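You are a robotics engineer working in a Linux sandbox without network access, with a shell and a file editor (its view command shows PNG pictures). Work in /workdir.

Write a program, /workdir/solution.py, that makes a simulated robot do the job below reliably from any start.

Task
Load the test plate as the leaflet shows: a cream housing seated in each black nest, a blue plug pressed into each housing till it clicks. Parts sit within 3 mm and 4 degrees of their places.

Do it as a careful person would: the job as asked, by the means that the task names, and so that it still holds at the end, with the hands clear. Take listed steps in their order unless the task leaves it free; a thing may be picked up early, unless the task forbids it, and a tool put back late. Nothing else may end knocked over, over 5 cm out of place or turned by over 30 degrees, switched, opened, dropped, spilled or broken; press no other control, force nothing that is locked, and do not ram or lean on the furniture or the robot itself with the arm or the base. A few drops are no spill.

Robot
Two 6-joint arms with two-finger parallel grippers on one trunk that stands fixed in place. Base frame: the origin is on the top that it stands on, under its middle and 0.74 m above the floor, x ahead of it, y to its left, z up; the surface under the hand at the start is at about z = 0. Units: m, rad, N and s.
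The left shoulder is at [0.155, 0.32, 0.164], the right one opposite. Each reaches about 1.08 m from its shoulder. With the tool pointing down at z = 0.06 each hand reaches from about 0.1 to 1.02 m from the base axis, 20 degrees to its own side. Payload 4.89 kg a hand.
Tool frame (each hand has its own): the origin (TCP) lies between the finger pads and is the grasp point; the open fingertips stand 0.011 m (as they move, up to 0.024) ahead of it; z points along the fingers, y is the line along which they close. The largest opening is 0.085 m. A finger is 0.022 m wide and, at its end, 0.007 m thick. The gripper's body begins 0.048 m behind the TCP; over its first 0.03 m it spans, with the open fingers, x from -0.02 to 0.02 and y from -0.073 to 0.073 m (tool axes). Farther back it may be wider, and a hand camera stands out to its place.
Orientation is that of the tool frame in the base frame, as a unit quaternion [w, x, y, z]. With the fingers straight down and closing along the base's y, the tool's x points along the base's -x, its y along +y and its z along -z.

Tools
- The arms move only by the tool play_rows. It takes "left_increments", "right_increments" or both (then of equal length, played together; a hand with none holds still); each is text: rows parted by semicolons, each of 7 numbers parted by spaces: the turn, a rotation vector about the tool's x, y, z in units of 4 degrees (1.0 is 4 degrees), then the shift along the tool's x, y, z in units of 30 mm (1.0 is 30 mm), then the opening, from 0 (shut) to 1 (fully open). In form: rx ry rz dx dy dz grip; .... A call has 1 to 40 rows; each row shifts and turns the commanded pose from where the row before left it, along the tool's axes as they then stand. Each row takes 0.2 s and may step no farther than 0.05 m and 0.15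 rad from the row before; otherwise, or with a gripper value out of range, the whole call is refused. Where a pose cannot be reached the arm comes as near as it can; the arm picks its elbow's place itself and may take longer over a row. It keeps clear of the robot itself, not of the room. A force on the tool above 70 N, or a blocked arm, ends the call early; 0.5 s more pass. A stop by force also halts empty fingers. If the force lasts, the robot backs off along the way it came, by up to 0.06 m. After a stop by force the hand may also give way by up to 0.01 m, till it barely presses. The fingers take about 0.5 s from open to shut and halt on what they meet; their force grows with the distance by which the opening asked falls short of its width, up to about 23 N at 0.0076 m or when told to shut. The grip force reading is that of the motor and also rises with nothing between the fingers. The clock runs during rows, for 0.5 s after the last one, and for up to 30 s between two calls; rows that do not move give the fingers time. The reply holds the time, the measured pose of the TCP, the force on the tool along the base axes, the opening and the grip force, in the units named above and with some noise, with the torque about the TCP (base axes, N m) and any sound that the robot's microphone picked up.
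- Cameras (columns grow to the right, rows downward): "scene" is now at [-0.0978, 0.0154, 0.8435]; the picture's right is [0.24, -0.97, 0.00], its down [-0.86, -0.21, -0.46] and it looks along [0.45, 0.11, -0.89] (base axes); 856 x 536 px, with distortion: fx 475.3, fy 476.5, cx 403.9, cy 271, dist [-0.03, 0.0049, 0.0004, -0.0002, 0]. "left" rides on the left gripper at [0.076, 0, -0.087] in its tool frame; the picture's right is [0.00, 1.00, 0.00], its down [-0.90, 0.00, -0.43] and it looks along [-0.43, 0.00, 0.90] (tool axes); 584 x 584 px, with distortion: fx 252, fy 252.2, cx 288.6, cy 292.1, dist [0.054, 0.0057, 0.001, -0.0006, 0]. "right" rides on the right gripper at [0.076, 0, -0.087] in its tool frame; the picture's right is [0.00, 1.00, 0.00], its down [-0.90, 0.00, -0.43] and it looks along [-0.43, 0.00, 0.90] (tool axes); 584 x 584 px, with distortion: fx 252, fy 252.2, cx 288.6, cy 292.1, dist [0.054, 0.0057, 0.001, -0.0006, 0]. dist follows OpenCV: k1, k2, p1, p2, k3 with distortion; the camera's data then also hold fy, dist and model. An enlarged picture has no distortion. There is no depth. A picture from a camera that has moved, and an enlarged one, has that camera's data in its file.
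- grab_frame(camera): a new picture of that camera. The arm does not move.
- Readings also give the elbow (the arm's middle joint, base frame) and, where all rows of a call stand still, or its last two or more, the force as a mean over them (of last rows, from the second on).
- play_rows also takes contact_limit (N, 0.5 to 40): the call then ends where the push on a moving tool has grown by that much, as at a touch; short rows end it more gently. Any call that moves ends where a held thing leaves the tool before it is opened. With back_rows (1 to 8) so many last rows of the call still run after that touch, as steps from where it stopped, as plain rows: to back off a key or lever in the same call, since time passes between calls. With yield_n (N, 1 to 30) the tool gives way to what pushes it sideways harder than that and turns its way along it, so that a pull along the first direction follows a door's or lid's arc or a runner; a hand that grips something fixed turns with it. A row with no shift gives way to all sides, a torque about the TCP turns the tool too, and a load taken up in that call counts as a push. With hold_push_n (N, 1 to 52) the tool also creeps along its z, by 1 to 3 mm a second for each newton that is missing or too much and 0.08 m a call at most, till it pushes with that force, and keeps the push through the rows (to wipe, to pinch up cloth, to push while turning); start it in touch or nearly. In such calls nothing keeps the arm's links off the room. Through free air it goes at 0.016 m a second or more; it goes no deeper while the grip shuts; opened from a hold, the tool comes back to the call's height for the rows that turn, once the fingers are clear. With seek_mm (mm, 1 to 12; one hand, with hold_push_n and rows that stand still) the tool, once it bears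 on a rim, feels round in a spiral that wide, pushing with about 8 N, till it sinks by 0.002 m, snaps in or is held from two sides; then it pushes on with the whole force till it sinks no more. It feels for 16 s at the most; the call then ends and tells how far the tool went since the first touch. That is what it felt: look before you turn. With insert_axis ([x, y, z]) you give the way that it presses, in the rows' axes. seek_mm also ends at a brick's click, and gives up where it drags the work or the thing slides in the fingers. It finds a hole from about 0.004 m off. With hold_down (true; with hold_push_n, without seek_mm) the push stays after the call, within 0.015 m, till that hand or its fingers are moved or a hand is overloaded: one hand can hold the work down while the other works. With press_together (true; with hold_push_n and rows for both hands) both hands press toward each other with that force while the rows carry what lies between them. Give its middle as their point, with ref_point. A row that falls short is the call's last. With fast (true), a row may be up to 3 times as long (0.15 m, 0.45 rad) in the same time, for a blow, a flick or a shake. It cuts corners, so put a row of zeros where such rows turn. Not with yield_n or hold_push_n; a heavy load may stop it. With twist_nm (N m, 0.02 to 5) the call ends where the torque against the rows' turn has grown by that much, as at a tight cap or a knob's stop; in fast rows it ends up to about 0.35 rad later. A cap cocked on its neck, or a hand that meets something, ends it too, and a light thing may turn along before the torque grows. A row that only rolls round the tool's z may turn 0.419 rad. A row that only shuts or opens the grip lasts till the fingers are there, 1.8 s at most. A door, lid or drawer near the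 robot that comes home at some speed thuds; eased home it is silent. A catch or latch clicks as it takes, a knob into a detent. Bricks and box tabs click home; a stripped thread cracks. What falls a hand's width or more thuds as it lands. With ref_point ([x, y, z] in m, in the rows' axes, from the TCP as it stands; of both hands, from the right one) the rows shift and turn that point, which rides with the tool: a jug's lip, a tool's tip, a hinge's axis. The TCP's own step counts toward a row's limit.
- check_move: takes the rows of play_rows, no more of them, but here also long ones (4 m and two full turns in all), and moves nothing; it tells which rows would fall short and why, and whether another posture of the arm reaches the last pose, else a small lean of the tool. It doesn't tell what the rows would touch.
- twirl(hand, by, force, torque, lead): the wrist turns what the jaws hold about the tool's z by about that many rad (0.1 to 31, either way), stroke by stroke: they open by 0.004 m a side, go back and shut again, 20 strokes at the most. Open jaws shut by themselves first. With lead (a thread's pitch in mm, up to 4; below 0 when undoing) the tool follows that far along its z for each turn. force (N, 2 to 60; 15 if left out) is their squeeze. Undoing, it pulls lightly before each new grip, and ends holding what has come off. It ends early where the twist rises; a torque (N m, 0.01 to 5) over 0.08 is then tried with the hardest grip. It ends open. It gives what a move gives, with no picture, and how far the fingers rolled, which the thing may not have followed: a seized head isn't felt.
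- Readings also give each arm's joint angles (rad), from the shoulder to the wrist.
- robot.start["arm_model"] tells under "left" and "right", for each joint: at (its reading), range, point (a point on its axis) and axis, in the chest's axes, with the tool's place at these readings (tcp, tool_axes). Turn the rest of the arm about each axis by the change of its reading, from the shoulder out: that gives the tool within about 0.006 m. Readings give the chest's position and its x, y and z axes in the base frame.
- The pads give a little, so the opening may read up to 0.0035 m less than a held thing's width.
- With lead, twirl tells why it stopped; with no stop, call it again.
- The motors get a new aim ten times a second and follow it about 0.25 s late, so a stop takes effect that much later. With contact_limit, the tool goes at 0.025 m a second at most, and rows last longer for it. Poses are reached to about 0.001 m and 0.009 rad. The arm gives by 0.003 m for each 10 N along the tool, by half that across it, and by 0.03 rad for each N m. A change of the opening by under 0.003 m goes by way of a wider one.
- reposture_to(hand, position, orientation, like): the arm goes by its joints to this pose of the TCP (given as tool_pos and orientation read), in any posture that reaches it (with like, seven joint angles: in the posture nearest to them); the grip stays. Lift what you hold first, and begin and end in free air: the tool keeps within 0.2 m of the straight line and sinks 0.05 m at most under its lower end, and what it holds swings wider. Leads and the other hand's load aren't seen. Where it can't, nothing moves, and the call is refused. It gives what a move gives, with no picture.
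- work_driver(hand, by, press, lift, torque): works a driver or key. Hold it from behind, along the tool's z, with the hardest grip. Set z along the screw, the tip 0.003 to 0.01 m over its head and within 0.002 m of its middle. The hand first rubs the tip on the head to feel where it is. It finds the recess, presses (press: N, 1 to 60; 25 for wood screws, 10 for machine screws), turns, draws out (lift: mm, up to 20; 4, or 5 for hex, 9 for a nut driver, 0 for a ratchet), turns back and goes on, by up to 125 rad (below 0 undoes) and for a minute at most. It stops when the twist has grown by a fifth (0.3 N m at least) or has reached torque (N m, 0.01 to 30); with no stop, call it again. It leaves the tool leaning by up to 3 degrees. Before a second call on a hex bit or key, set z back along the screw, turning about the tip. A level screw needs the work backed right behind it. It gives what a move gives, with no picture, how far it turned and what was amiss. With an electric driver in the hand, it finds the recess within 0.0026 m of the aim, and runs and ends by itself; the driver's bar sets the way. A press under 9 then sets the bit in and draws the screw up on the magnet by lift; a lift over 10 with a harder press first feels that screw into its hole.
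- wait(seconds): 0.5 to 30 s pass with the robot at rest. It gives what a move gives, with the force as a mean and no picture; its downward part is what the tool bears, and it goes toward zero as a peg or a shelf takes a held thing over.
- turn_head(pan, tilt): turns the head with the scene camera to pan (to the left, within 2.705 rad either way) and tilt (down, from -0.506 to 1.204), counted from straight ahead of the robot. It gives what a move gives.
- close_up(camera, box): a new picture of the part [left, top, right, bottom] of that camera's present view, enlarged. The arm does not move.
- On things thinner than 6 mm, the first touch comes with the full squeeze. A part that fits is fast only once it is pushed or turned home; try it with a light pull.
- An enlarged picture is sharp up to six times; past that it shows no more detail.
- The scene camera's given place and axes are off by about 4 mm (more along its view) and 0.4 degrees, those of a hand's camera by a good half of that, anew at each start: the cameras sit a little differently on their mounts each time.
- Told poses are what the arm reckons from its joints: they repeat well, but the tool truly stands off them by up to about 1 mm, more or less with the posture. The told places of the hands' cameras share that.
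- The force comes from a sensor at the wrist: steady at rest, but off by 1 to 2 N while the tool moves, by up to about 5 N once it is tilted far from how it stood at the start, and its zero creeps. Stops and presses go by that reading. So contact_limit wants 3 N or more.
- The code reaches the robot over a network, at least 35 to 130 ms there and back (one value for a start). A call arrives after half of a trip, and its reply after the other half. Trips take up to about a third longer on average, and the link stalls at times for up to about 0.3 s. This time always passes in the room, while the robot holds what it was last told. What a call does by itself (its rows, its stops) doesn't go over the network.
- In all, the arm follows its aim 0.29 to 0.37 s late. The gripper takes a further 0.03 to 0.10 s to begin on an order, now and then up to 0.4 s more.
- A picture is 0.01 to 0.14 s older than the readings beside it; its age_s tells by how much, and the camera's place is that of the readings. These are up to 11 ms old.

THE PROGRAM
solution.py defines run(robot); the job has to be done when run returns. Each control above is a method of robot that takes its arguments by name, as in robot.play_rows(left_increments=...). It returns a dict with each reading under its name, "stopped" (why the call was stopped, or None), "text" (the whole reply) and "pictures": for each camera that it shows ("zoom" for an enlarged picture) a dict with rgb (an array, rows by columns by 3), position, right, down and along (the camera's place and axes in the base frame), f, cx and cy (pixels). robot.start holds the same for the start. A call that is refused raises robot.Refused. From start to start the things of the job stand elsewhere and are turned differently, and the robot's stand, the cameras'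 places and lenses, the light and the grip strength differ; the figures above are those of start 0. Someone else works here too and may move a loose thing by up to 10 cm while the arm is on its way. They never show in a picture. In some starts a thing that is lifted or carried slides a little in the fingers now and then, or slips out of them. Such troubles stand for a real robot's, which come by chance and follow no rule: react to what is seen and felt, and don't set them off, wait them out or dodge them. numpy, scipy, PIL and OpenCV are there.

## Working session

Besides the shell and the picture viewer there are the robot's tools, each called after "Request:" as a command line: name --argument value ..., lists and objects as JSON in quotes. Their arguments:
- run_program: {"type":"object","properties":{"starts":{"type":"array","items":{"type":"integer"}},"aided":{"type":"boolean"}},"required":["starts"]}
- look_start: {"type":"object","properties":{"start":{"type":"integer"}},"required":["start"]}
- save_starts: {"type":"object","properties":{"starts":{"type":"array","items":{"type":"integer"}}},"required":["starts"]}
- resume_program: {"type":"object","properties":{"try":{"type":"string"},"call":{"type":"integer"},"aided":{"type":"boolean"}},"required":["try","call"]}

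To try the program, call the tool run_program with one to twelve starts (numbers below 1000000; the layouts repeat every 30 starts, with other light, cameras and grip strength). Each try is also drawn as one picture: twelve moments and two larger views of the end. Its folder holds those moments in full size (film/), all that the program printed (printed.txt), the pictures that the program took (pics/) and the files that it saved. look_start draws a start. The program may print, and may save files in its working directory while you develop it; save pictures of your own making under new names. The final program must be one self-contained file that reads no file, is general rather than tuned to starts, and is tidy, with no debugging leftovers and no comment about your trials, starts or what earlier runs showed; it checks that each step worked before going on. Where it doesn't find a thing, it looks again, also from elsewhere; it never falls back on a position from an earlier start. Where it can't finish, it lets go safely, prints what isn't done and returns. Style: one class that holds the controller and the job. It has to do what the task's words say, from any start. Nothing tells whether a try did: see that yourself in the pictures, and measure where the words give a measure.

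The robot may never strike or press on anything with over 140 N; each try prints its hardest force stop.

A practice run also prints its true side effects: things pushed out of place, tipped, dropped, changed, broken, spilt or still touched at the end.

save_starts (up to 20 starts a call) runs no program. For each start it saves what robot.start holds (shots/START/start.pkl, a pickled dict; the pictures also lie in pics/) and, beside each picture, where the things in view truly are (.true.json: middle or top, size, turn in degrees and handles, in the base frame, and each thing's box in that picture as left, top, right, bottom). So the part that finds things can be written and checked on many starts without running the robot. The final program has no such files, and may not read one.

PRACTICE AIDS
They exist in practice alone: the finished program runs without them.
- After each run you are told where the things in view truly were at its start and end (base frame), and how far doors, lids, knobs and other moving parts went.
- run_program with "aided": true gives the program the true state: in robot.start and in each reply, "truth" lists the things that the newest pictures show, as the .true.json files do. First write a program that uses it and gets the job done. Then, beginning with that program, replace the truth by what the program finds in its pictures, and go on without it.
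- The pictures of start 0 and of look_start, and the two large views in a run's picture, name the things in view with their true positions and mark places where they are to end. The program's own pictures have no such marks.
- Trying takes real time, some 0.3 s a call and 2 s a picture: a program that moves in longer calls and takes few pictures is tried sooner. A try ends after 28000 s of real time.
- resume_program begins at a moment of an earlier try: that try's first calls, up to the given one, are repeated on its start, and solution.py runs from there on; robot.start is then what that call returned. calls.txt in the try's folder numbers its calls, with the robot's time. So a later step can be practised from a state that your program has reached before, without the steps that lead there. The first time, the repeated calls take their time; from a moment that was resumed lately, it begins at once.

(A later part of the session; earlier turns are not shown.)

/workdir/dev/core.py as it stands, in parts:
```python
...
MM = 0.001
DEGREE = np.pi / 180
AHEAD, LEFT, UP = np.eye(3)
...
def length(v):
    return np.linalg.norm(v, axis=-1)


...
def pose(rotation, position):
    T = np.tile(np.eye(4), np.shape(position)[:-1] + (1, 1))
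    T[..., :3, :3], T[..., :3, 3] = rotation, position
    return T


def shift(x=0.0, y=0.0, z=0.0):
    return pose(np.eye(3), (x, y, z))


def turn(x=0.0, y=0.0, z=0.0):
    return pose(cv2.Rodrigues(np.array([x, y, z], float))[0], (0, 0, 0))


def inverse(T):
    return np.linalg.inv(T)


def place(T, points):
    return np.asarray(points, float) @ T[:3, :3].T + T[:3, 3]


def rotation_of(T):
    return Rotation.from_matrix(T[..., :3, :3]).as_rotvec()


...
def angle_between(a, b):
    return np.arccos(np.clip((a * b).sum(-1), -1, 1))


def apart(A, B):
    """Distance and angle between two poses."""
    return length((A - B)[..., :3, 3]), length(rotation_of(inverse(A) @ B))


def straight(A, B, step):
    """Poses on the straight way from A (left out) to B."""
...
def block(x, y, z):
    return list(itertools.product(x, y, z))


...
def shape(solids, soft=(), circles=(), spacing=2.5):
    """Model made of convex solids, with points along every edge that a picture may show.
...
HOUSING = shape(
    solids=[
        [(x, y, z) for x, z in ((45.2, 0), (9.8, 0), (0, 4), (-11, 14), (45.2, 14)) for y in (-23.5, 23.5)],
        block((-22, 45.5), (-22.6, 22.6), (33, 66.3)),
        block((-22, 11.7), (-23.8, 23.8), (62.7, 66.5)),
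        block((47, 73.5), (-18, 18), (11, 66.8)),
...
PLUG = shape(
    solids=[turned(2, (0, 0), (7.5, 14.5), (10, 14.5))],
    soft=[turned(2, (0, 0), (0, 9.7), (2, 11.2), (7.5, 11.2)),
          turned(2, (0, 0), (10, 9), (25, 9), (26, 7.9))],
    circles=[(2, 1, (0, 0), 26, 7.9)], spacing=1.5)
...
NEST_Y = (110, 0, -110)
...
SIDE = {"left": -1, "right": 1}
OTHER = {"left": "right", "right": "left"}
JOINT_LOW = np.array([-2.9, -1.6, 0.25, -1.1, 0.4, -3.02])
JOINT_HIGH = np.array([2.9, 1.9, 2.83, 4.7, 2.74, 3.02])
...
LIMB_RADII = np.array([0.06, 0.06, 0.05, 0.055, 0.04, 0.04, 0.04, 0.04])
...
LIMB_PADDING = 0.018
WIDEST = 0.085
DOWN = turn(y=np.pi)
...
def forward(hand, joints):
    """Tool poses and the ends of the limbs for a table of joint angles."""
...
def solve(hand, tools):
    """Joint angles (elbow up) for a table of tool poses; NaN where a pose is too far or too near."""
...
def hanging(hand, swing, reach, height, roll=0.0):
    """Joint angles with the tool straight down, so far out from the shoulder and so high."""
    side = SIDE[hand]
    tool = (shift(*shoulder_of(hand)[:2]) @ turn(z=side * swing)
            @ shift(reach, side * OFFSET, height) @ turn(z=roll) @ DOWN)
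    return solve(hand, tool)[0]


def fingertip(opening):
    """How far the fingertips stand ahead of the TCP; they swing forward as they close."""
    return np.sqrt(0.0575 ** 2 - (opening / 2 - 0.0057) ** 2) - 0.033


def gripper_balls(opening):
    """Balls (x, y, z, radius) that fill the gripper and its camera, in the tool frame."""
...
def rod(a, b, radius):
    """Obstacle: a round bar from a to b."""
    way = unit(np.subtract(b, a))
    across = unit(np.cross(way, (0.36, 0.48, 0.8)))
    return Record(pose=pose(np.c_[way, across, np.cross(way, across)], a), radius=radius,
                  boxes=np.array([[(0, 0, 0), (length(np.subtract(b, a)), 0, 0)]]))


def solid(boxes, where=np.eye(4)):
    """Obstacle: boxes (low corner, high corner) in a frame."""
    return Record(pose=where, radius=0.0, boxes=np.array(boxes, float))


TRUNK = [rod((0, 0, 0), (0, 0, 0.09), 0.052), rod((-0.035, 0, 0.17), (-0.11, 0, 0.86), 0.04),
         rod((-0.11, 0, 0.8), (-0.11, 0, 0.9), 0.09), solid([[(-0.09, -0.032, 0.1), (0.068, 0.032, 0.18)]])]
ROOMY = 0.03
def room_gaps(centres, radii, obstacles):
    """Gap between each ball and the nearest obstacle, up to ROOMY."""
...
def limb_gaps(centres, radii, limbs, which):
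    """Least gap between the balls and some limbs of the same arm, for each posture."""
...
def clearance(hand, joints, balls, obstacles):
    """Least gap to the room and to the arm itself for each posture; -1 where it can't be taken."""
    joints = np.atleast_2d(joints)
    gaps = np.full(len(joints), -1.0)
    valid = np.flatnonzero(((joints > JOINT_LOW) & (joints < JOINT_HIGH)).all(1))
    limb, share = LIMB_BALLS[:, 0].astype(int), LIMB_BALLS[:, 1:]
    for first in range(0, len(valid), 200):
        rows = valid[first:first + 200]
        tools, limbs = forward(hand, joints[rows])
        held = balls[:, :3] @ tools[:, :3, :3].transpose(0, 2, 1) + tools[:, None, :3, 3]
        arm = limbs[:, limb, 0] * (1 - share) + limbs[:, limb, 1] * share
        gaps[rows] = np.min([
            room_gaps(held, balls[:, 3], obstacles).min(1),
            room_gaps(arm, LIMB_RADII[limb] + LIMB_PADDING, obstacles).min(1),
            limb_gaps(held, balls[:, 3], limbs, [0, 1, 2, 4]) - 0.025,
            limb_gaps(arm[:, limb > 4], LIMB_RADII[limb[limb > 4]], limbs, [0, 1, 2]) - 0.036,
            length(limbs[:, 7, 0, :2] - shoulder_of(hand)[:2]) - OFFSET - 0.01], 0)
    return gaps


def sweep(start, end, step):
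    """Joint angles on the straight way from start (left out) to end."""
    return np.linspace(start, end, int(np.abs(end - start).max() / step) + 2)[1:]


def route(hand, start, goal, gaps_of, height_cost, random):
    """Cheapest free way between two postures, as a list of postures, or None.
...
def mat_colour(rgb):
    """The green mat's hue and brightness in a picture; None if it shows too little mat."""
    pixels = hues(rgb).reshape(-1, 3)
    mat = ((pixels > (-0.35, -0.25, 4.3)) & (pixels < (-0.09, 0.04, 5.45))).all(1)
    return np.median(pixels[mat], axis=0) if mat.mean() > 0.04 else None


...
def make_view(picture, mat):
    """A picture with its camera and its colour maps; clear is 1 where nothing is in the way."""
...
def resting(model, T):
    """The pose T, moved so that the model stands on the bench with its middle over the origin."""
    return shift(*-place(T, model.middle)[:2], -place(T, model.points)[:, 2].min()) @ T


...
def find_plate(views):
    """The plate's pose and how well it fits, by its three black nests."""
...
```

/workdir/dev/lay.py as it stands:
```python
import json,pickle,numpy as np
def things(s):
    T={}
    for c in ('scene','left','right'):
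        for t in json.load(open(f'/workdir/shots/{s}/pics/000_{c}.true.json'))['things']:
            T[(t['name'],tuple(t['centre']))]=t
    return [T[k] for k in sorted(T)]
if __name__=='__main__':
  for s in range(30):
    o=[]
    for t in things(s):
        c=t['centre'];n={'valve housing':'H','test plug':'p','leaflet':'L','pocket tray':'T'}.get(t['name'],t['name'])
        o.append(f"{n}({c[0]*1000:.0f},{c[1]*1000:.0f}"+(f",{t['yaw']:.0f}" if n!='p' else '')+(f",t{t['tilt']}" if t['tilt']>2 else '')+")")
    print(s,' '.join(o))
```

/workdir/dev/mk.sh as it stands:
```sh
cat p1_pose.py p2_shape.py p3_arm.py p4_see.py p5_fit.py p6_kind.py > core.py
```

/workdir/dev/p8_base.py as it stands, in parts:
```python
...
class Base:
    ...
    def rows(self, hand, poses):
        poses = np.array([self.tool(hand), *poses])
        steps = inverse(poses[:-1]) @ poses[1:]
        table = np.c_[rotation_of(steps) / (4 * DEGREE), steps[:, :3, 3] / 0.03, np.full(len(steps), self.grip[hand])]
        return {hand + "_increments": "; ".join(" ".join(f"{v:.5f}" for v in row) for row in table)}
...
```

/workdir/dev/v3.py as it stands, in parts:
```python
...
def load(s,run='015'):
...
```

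```bash
cd /workdir/dev; python - <<'E'
import re
s=open('p3_arm.py').read()
s=s.replace('''    """Least gap to the room and to the arm itself for each posture; -1 where it can't be taken."""
    joints = np.atleast_2d(joints)
''','''    """Least gap to the room and to the arm itself for each posture; -1 where it can't be taken.

    The balls ride with the tool; each posture may have a table of its own.
    """
    joints = np.atleast_2d(joints)
    balls = np.broadcast_to(balls, (len(joints), *balls.shape[-2:]))
''')
s=s.replace('''        held = balls[:, :3] @ tools[:, :3, :3].transpose(0, 2, 1) + tools[:, None, :3, 3]
''','''        held = balls[rows, :, :3] @ tools[:, :3, :3].transpose(0, 2, 1) + tools[:, None, :3, 3]
        radii = balls[rows[0], :, 3]
''').replace("room_gaps(held, balls[:, 3], obstacles)","room_gaps(held, radii, obstacles)").replace("limb_gaps(held, balls[:, 3], limbs,","limb_gaps(held, radii, limbs,")
s=s.replace('''def sweep(start''','''def free_swings(hand, swing, obstacles):
    """How far the arm's first joint can turn each way before the low shoulder meets something."""
    ends = []
    for limit in (JOINT_LOW[0], JOINT_HIGH[0]):
        swings = np.linspace(swing, limit, 300)
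        shoulders = forward(hand, np.c_[swings, np.ones((300, 5))])[1][:, 1]
        gaps = room_gaps(np.linspace(shoulders[:, 0], shoulders[:, 1], 5), LIMB_RADII[1] + LIMB_PADDING,
                         obstacles).min(0)
        blocked = np.flatnonzero(gaps < min(gaps[0] - 0.5 * MM, 2 * MM))
        ends.append(swings[max(blocked[0] - 1, 0)] if len(blocked) else limit)
    return ends


def arm_rods(hand, joints):
    """An arm as obstacles for the other one."""
    (tool,), (limbs,) = forward(hand, joints)
    return [rod(*ends, radius + 0.02) for ends, radius in zip(limbs, LIMB_RADII)] + [
        rod(*place(tool, [(0, 0, -0.03), (0, 0, -0.13)]), 0.11)]


def sweep(start''')
open('p3_arm.py','w').write(s)
E
cat > p6_kind.py <<'E'
# ---------------------------------------------------------------- the two kinds of part

QUARTER = np.pi / 2


def pinch(point, frame, width, cost, inset=8.0, aside=0.0):
    """A grasp along the frame's -z, closing along its y, on a point inset from the fingertips (mm)."""
    tool = shift(*np.multiply(point, MM)) @ frame @ DOWN @ shift(aside * MM, 0, inset * MM - fingertip(width * MM))
    return Record(tool=tool, width=width * MM, opening=min(width * MM + 0.027, WIDEST), cost=cost)


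def fits_round(grasp, model):
    """Whether the gripper has room round the part, both open and shut."""
    def gap(opening):
        balls = gripper_balls(opening)
        return room_gaps(place(grasp.tool, balls[:, :3]), balls[:, 3], [solid(model.boxes)]).min()
    return gap(grasp.opening) > 2.5 * MM and gap(grasp.width) > -2.5 * MM


def housing_grasps():
    """Across the flat sides from any way round, and from foot to tube for one that lies on its side."""
    sides = [(6, 42), (-8, 42), (20, 42), (6, 52), (-12, 54), (30, 52), (36, 40), (10, 26), (-35, 26), (-50, 26)]
    for pitch, flip in itertools.product(np.arange(24) * 15 * DEGREE, (0, np.pi)):
        frame = turn(y=pitch) @ turn(z=flip)
        across = [pinch((x, 0, z), frame, 51, np.hypot(x - 6, z - 42) / 60) for x, z in sides]
        along = [pinch((x, 0, 51.5), turn(x=QUARTER) @ frame, 74, 0.5) for x in (-28, -40)]
        yield from [grasp for grasp in across if fits_round(grasp, HOUSING)][:3]
        yield from [grasp for grasp in along if fits_round(grasp, HOUSING)][:1]


def plug_grasps():
    """On the knob with the pads above the flange, and on the flange's rim for one that has toppled."""
    for pitch in np.arange(-5, 6) * 11 * DEGREE:
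        aside = 8 * np.sin(pitch)
        inset = (7.5 - (11 - abs(aside)) * abs(np.sin(pitch))) / np.cos(pitch)
        yield pinch((0, 0, 20.5), turn(y=pitch), 18, 0, inset, aside)
    for pitch in np.arange(4, 21) * 15 * DEGREE:
        yield pinch((0, 0, 8.75), turn(y=pitch), 29, 0.5, 4)


def carried(balls, T):
    return np.c_[place(T, balls[:, :3]), balls[:, 3]]


def grasp_table(grasps, balls, spins):
    """The grasps as tables, repeated for each spin about z that leaves the part the same."""
    grasps = [Record(**{**vars(grasp), "tool": turn(z=spin * 2 * np.pi / spins) @ grasp.tool})
              for spin, grasp in itertools.product(range(spins), grasps)]
    return Record(
        spins=spins, **{name: np.array([vars(grasp)[name] for grasp in grasps]) for name in vars(grasps[0])},
        open=np.array([gripper_balls(grasp.opening) for grasp in grasps]),
        shut=np.array([gripper_balls(grasp.width) for grasp in grasps]),
        loaded=np.array([np.vstack([gripper_balls(grasp.width), carried(balls, inverse(grasp.tool))])
                         for grasp in grasps]))


HOUSING_BALLS = np.array(block((-50, -17, 17, 50), (0,), (25, 52, 80))) @ np.eye(3, 4) * MM + (0, 0, 0, 0.026)
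PLUG_BALLS = np.array([(0, 0, 13, 15)]) * MM

# rests: how a part may lie, each with the number of headings to try when looking for it.
# stands: how it may be put down on the bench, the most useful first.
HOUSINGS = Record(
    name="housing", model=HOUSING, colour="cream", core=0.035, hover=0.1, backing=0.015, balls=HOUSING_BALLS,
    boxes=np.array([[(-70.5, -26, 0), (46, 26, 67)], [(-73.5, -19, 51), (-19, 19, 89.5)],
                    [(-19.5, -14.5, 66), (10, 14.5, 80.6)], [(11.3, -18, 11), (73.5, 18, 104)]]) * MM,
    grasps=grasp_table(housing_grasps(), HOUSING_BALLS, 1),
    rests=[(resting(HOUSING, T), 24) for T in (
        turn(), turn(y=QUARTER), turn(x=QUARTER), turn(x=-QUARTER), turn(y=-QUARTER), turn(x=np.pi))],
    stands=[(resting(HOUSING, T), 8) for T in (turn(), turn(y=QUARTER))])
PLUGS = Record(
    name="plug", model=PLUG, colour="blue", core=0.012, hover=0.08, backing=0.0, balls=PLUG_BALLS,
    boxes=PLUG.boxes, grasps=grasp_table(plug_grasps(), PLUG_BALLS, 16),
    rests=[(resting(PLUG, T), yaws) for T, yaws in (
        (turn(), 1), (turn(y=110 * DEGREE), 16), (turn(y=55 * DEGREE), 16), (turn(y=np.pi), 1))],
    stands=[(resting(PLUG, turn(y=tilt * DEGREE)), yaws) for tilt, yaws in ((0, 1), (55, 6), (110, 6))])

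# Where a housing sits on the plate, and a plug in its housing.
SEATS = [shift(-19.5 * MM, y * MM, 31 * MM) @ turn(z=np.pi) for y in NEST_Y]
PORT = shift(-4.9 * MM, 0, 72.5 * MM)


# ---------------------------------------------------------------- planning

def floor(height):
    return solid([[(-2, -2, -1), (2, 2, height)]])


def obstacles_of(parts):
    return [solid(part.kind.boxes, part.pose) for part in parts]


def access(hand, kind, T, obstacles, swings):
    """What each grasp costs this arm on a part at T (infinite where it fails), with its postures.

    The open hand has to get in and out along its own axis, and the part has to come up, either
    straight or back along the hand.
    """
    grasps = kind.grasps
    tools = T @ grasps.tool
    lean = angle_between(tools[:, :3, 2], -UP)

    def narrow(gaps, poses, balls, room):
        alive = np.flatnonzero(gaps > 2 * MM)
        joints, gaps = solve(hand, poses[alive]), gaps.copy()
        joints[(joints[:, 0] < swings[0]) | (joints[:, 0] > swings[1])] = np.nan
        gaps[alive] = np.minimum(gaps[alive], clearance(hand, joints, balls[alive], room))
        return gaps

    gaps = narrow(np.where(lean < 63 * DEGREE, ROOMY, -1), tools, grasps.shut, obstacles + [floor(0)])
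    for back in np.linspace(0, kind.hover, 4):
        gaps = narrow(gaps, tools @ shift(z=-back), grasps.open, obstacles + [floor(0)])
    raised = shift(z=0.025) @ T @ shift(x=kind.backing) @ grasps.tool
    lifts = np.array([shift(z=0.03) @ raised, raised @ shift(z=-0.04)])
    room = np.array([narrow(narrow(gaps, lift, grasps.loaded, obstacles + [floor(0.02)]),
                            shift(z=0.025) @ tools, grasps.shut, obstacles) for lift in lifts])
    gaps, joints = room.max(0), solve(hand, tools)
    strain = np.maximum(0.25 - np.minimum(joints - JOINT_LOW, JOINT_HIGH - joints), 0).sum(1)
    cost = 1.5 * lean ** 2 + 0.5 * lean + 2 * strain + 0.008 / np.maximum(gaps, MM)
    return Record(cost=np.where(gaps > 2 * MM, cost, np.inf), joints=np.nan_to_num(joints),
                  lifts=lifts[room.argmax(0), np.arange(len(tools))])


def pair_up(kind, joints, take, leave):
    """The cheapest way to hold a part from one access to the other: its cost and both grasp numbers."""
    def spun(table):
        return table.reshape(kind.grasps.spins, -1, *table.shape[1:])

    first = spun(take.cost + kind.grasps.cost + 0.04 * length(take.joints - joints))
    costs = first[:, None] + spun(leave.cost) + 0.1 * length(spun(take.joints)[:, None] - spun(leave.joints))
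    start, end, number = np.unravel_index(costs.argmin(), costs.shape)
    return costs.min(), start * costs.shape[2] + number, end * costs.shape[2] + number


E
sh mk.sh; python - <<'E'
import time;t=time.time()
from core import *
print(time.time()-t)
g=HOUSINGS.grasps;print(g.tool.shape,g.loaded.shape,PLUGS.grasps.tool.shape)
for T,w,c in zip(g.tool,g.width,g.cost):
    if T[1,1]>.9 or T[2,1]>.9: print(np.round(T[:3,3]*1000),np.round(T[:3,2],2),w,round(c,2))
g=PLUGS.grasps
for T in g.tool[:11]:
    print(np.round(T[:3,3]*1000),np.round(T[:3,2],2),np.round(place(T,[(.011,0,fingertip(.018)),(-.011,0,fingertip(.018))])[:,[0,2]].ravel()*1000,1))
E
```

```text
1.2409601211547852
(101, 4, 4) (101, 70, 4) (448, 4, 4)
[ 6.  0. 55.] [ 0.  0. -1.] 0.051000000000000004 0.0
[-8.  0. 55.] [ 0.  0. -1.] 0.051000000000000004 0.23
[20.  0. 55.] [ 0.  0. -1.] 0.051000000000000004 0.23
[-28.  -7.  52.] [ 0.  1. -0.] 0.074 0.5
[-5.  0. 55.] [-0.26  0.   -0.97] 0.051000000000000004 0.23
[ 9.  0. 65.] [-0.26  0.   -0.97] 0.051000000000000004 0.17
[-9.  0. 67.] [-0.26  0.   -0.97] 0.051000000000000004 0.36
[-38.  -7.  52.] [-0.26  0.97 -0.  ] 0.074 0.5
[36.  0. 63.] [-0.5   0.   -0.87] 0.051000000000000004 0.43
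[41.  0. 58.] [-0.87  0.   -0.5 ] 0.051000000000000004 0.43
[47.  0. 46.] [-0.87  0.   -0.5 ] 0.051000000000000004 0.5
[43.  0. 55.] [-0.97  0.   -0.26] 0.051000000000000004 0.43
[49.  0. 43.] [-0.97  0.   -0.26] 0.051000000000000004 0.5
[43.  0. 52.] [-1.  0. -0.] 0.051000000000000004 0.43
[49.  0. 40.] [-1.  0. -0.] 0.051000000000000004 0.5
[49.  0. 37.] [-0.97  0.    0.26] 0.051000000000000004 0.5
[47.  0. 34.] [-0.87  0.    0.5 ] 0.051000000000000004 0.5
[45.  0. 31.] [-0.71  0.    0.71] 0.051000000000000004 0.5
[19.  0. 17.] [-0.71  0.    0.71] 0.051000000000000004 0.27
[42.  0. 29.] [-0.5   0.    0.87] 0.051000000000000004 0.5
[16.  0. 15.] [-0.5   0.    0.87] 0.051000000000000004 0.27
[-29.   0.  15.] [-0.5   0.    0.87] 0.051000000000000004 0.73
[39.  0. 27.] [-0.26  0.    0.97] 0.051000000000000004 0.5
[13.  0. 13.] [-0.26  0.    0.97] 0.051000000000000004 0.27
[-32.   0.  13.] [-0.26  0.    0.97] 0.051000000000000004 0.73
[-38.   7.  52.] [-0.26 -0.97  0.  ] 0.074 0.5
[ 6.  0. 29.] [-0.  0.  1.] 0.051000000000000004 0.0
[-8.  0. 29.] [-0.  0.  1.] 0.051000000000000004 0.23
[20.  0. 29.] [-0.  0.  1.] 0.051000000000000004 0.23
[-28.   7.  52.] [-0. -1.  0.] 0.074 0.5
[ 3.  0. 29.] [0.26 0.   0.97] 0.051000000000000004 0.0
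[-11.   0.  29.] [0.26 0.   0.97] 0.051000000000000004 0.23
[33.  0. 27.] [0.26 0.   0.97] 0.051000000000000004 0.5
[-30.   7.  52.] [ 0.26 -0.97  0.  ] 0.074 0.5
[ 4.  0. 15.] [0.5  0.   0.87] 0.051000000000000004 0.27
[-41.   0.  15.] [0.5  0.   0.87] 0.051000000000000004 0.73
[-56.   0.  15.] [0.5  0.   0.87] 0.051000000000000004 0.97
[ 1.  0. 17.] [0.71 0.   0.71] 0.051000000000000004 0.27
[-44.   0.  17.] [0.71 0.   0.71] 0.051000000000000004 0.73
[-59.   0.  17.] [0.71 0.   0.71] 0.051000000000000004 0.97
[-61.   0.  20.] [0.87 0.   0.5 ] 0.051000000000000004 0.97
[-63.   0.  23.] [0.97 0.   0.26] 0.051000000000000004 0.97
[-63.   0.  26.] [1. 0. 0.] 0.051000000000000004 0.97
[-63.   0.  29.] [ 0.97  0.   -0.26] 0.051000000000000004 0.97
[-61.   0.  32.] [ 0.87  0.   -0.5 ] 0.051000000000000004 0.97
[24.  0. 63.] [ 0.5   0.   -0.87] 0.051000000000000004 0.43
[17.  0. 55.] [ 0.26  0.   -0.97] 0.051000000000000004 0.23
[ 3.  0. 65.] [ 0.26  0.   -0.97] 0.051000000000000004 0.17
[-15.   0.  67.] [ 0.26  0.   -0.97] 0.051000000000000004 0.36
[-30.  -7.  52.] [ 0.26  0.97 -0.  ] 0.074 0.5
[-11.   0.  36.] [ 0.82  0.   -0.57] [ 3.  13.  15.6 31. ]
[-9.  0. 38.] [ 0.69  0.   -0.72] [-0.3 13.  15.5 28.3]
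[-7.  0. 39.] [ 0.54  0.   -0.84] [-3.1 13.  15.4 25. ]
[-5.  0. 40.] [ 0.37  0.   -0.93] [-5.6 13.  14.8 21.2]
[-2.  0. 39.] [ 0.19  0.   -0.98] [-8.2 13.  13.4 17.2]
[-0.  0. 37.] [ 0.  0. -1.] [-11.  13.  11.  13.]
[ 2.  0. 39.] [-0.19  0.   -0.98] [-13.4  17.2   8.2  13. ]
[ 5.  0. 40.] [-0.37  0.   -0.93] [-14.8  21.2   5.6  13. ]
[ 7.  0. 39.] [-0.54  0.   -0.84] [-15.4  25.    3.1  13. ]
[ 9.  0. 38.] [-0.69  0.   -0.72] [-15.5  28.3   0.3  13. ]
[11.  0. 36.] [-0.82  0.   -0.57] [-15.6  31.   -3.   13. ]
```

```bash
cd /workdir/dev; cat > p9_job.py <<'E'
# ---------------------------------------------------------------- the job

OPEN_ROOM = [solid([[(0.4, -2, 0), (2, 2, 0.28)], [(0.66, -2, 0), (2, 2, 2)]]), floor(0.15)]
TOUCH = 6


class PlateLoader:
    """Finds the plate and the parts, seats three housings and presses a plug into each."""

    def __init__(self, robot):
        self.robot, self.reading = robot, robot.start
        self.random = np.random.default_rng(0)
        self.grip = {hand: 1.0 for hand in SIDE}
        self.mats = {}
        self.fixtures = OPEN_ROOM
        self.scenery = []
        self.plate = self.bare = self.allowed = None
        self.parts = []
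        self.held = None

    # ------------------------------------------------------------ moving

    def tool(self, hand):
        w, x, y, z = self.reading[hand + "_orientation"]
        return pose(Rotation.from_quat([x, y, z, w]).as_matrix(), self.reading[hand + "_tool_pos"])

    def joints(self, hand):
        return solve(hand, self.tool(hand))[0]

    def opening(self, hand):
        return self.reading[hand + "_opening"]

    def play(self, hand, poses, **guards):
        """Takes the tool through the poses. False if a touch that the guards ask for ends the move."""
        for first in range(0, len(poses), 39):
            stretch = np.array([self.tool(hand), *poses[first:first + 39], poses[:first + 39][-1]])
            steps = inverse(stretch[:-1]) @ stretch[1:]
            rows = np.c_[rotation_of(steps) / (4 * DEGREE), steps[:, :3, 3] / 0.03, [self.grip[hand]] * len(steps)]
            text = "; ".join(" ".join(f"{value:.5f}" for value in row) for row in rows)
            self.reading = self.robot.play_rows(**{hand + "_increments": text}, **guards)
            stopped = self.reading["stopped"]
            if self.held and self.opening(self.held.hand) < self.held.width - 8 * MM:
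                raise RuntimeError(f"the {self.held.part.kind.name} has slipped out")
            if stopped and not (guards and "as was asked" in stopped):
                raise RuntimeError(stopped)
            if stopped:
                return False
        return True

    def line(self, hand, goal, step=0.02, **guards):
        return self.play(hand, straight(self.tool(hand), goal, step), **guards)

    def set_grip(self, hand, opening):
        self.grip[hand] = min(opening / WIDEST, 1)
        self.play(hand, [self.tool(hand)])

    def room(self, without=None):
        """All that an arm must keep off, apart from the bench and the other arm."""
        parts = [part for part in self.parts if part is not without and not (self.held and part is self.held.part)]
        return TRUNK + self.fixtures + obstacles_of(parts)

    def travel(self, hand, goal):
        """Takes the arm to a posture by a free way; a part is carried low and gently."""
        balls = gripper_balls(self.opening(hand))
        loaded = self.held and self.held.hand == hand
        if loaded:
            balls = np.vstack([balls, carried(self.held.part.kind.balls, self.held.pose)])
        obstacles = self.room() + [floor(0.028)] + arm_rods(OTHER[hand], self.joints(OTHER[hand]))
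        way = route(hand, self.joints(hand), goal, lambda joints: clearance(hand, joints, balls, obstacles),
                    6 if loaded else 0, self.random)
        if way is None:
            raise RuntimeError(f"no free way for the {hand} arm")
        step, poses = 0.025 if loaded else 0.04, []
        for start, end in zip(way, way[1:]):
            fine = forward(hand, [start, *sweep(start, end, 0.004)])[0]
            distance, angle = apart(fine[:-1], fine[1:])
            run = np.cumsum(np.maximum(distance / step, angle / 0.13))
            marks = np.searchsorted(run, np.linspace(0, run[-1], int(run[-1]) + 2)[1:-1])
            poses += [*fine[marks + 1], fine[-1], fine[-1]]
        self.play(hand, poses)
        if apart(self.tool(hand), poses[-1])[0] > 0.015:
            raise RuntimeError(f"the {hand} arm fell short")

    def parkings(self, hand, obstacles):
        """Upright postures out of the other arm's way: as it stands, and swung to either side."""
        swing = self.joints(hand)[0]
        low, high = free_swings(hand, swing, obstacles)
        swings = np.unique(np.clip([swing, -0.8, 0.5, -1.6], min(low + 0.04, swing), max(high - 0.04, swing)).round(2))
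        return [hanging(hand, s, 0.27, 0.62) for s in sorted(swings, key=lambda s: abs(s - swing))]

    def park(self, hand, posture):
        if np.abs(self.joints(hand) - posture).max() > 0.03:
            self.travel(hand, posture)

    # ------------------------------------------------------------ planning

    def plan_move(self, part, goal, obstacles, hands=SIDE, swings=None):
        """The cheapest way to bring a part to a goal pose, or None."""
        kind, moves = part.kind, []
        for hand in hands:
            joints = self.joints(hand)
            swing = swings[hand] if swings else joints[0]
            before, after = (free_swings(hand, swing, obstacles + [solid(kind.boxes, T)]) for T in (part.pose, goal))
            if not swings and np.isinf(access(hand, kind, goal, obstacles, free_swings(hand, swing, obstacles)).cost).all():
                continue
            for number, parking in enumerate([None] if swings else self.parkings(OTHER[hand], self.room())):
                room = obstacles + ([] if swings else arm_rods(OTHER[hand], parking))
                take = access(hand, kind, part.pose, room, before)
                if np.isinf(take.cost).all():
                    continue
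                leave = access(hand, kind, goal, room, free_swings(hand, swing, obstacles))
                cost, first, second = pair_up(kind, joints, take, leave)
                if np.isfinite(cost):
                    moves.append(Record(part=part, goal=goal, hand=hand, parking=parking, cost=cost + 0.15 * number,
                                        grasp=first, lift=take.lifts[first], second=second, hover=leave.lifts[second]))
                    if cost < 1.3:
                        break
        return min(moves, key=lambda move: move.cost, default=None)
E
cat > t1.py <<'E'
exec(open('core.py').read());exec(open('p9_job.py').read())
import pickle,time,sys
from lay import things
PL={0:(.304,.064),2:(.355,.514),28:(.355,.514),29:(.355,.514)}
def hpose(t): return shift(*t['centre'])@turn(z=t['yaw']*DEGREE)@turn(y=-t['tilt']*DEGREE)@shift(z=-.052)
for s in range(30):
    st=pickle.load(open(f'/workdir/shots/{s}/start.pkl','rb'))
    v=make_view(st['pictures']['scene'],mat_colour(st['pictures']['scene']['rgb']))
    P,a=find_plate([v])
    print(s,np.round(P[:2,3]*1000),round(a,2),np.round(st['left_joint angles'][0],2),np.round(st['right_joint angles'][0],2),list(st['pictures']))
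E
python t1.py
```

```text
0 [311.  75.] 0.63 -0.76 0.75 ['scene', 'right', 'left']
1 [357. 120.] 0.66 -0.5 0.73 ['scene', 'right', 'left']
2 [432. 522.] 0.22 -1.54 0.73 ['scene', 'right', 'left']
3 [362.  62.] 0.64 0.04 0.73 ['scene', 'right', 'left']
4 [243. 337.] 0.17 -1.26 0.74 ['scene', 'right', 'left']
5 [410. 425.] 0.2 -1.54 0.69 ['scene', 'right', 'left']
6 [425. 412.] 0.23 -1.54 0.69 ['scene', 'right', 'left']
7 [312. 114.] 0.6 0.01 0.5 ['scene', 'right', 'left']
8 [362. 113.] 0.52 -0.19 0.54 ['scene', 'right', 'left']
9 [361. 112.] 0.65 0.01 0.01 ['scene', 'right', 'left']
10 [359. 113.] 0.59 0.01 0.7 ['scene', 'right', 'left']
11 [400. 405.] 0.19 -1.54 0.72 ['scene', 'right', 'left']
12 [348. 163.] 0.67 -0.53 0.67 ['scene', 'right', 'left']
13 [357.  60.] 0.65 0.13 0.01 ['scene', 'right', 'left']
14 [274. 356.] 0.19 -1.69 0.7 ['scene', 'right', 'left']
15 [230. 520.] 0.08 -0.77 0.72 ['scene', 'right', 'left']
16 [352. 164.] 0.64 0.01 0.01 ['scene', 'right', 'left']
17 [388. 413.] 0.23 -1.55 0.5 ['scene', 'right', 'left']
18 [355. 109.] 0.7 -0.61 0.69 ['scene', 'right', 'left']
19 [377. 409.] 0.2 -0.74 0.73 ['scene', 'right', 'left']
20 [352.  61.] 0.68 -0.66 0.47 ['scene', 'right', 'left']
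21 [365. 117.] 0.55 -0.3 0.4 ['scene', 'right', 'left']
22 [249. 345.] 0.16 -1.26 0.71 ['scene', 'right', 'left']
23 [358. 113.] 0.67 0.14 0.01 ['scene', 'right', 'left']
24 [353.  64.] 0.7 -0.78 0.68 ['scene', 'right', 'left']
25 [399. 400.] 0.19 -1.54 0.74 ['scene', 'right', 'left']
26 [347. 119.] 0.67 -0.45 0.6 ['scene', 'right', 'left']
27 [356. 104.] 0.63 -0.09 0.7 ['scene', 'right', 'left']
28 [210. 572.] 0.11 -1.54 0.6 ['scene', 'right', 'left']
29 [405. 408.] 0.16 -1.55 0.72 ['scene', 'right', 'left']
```

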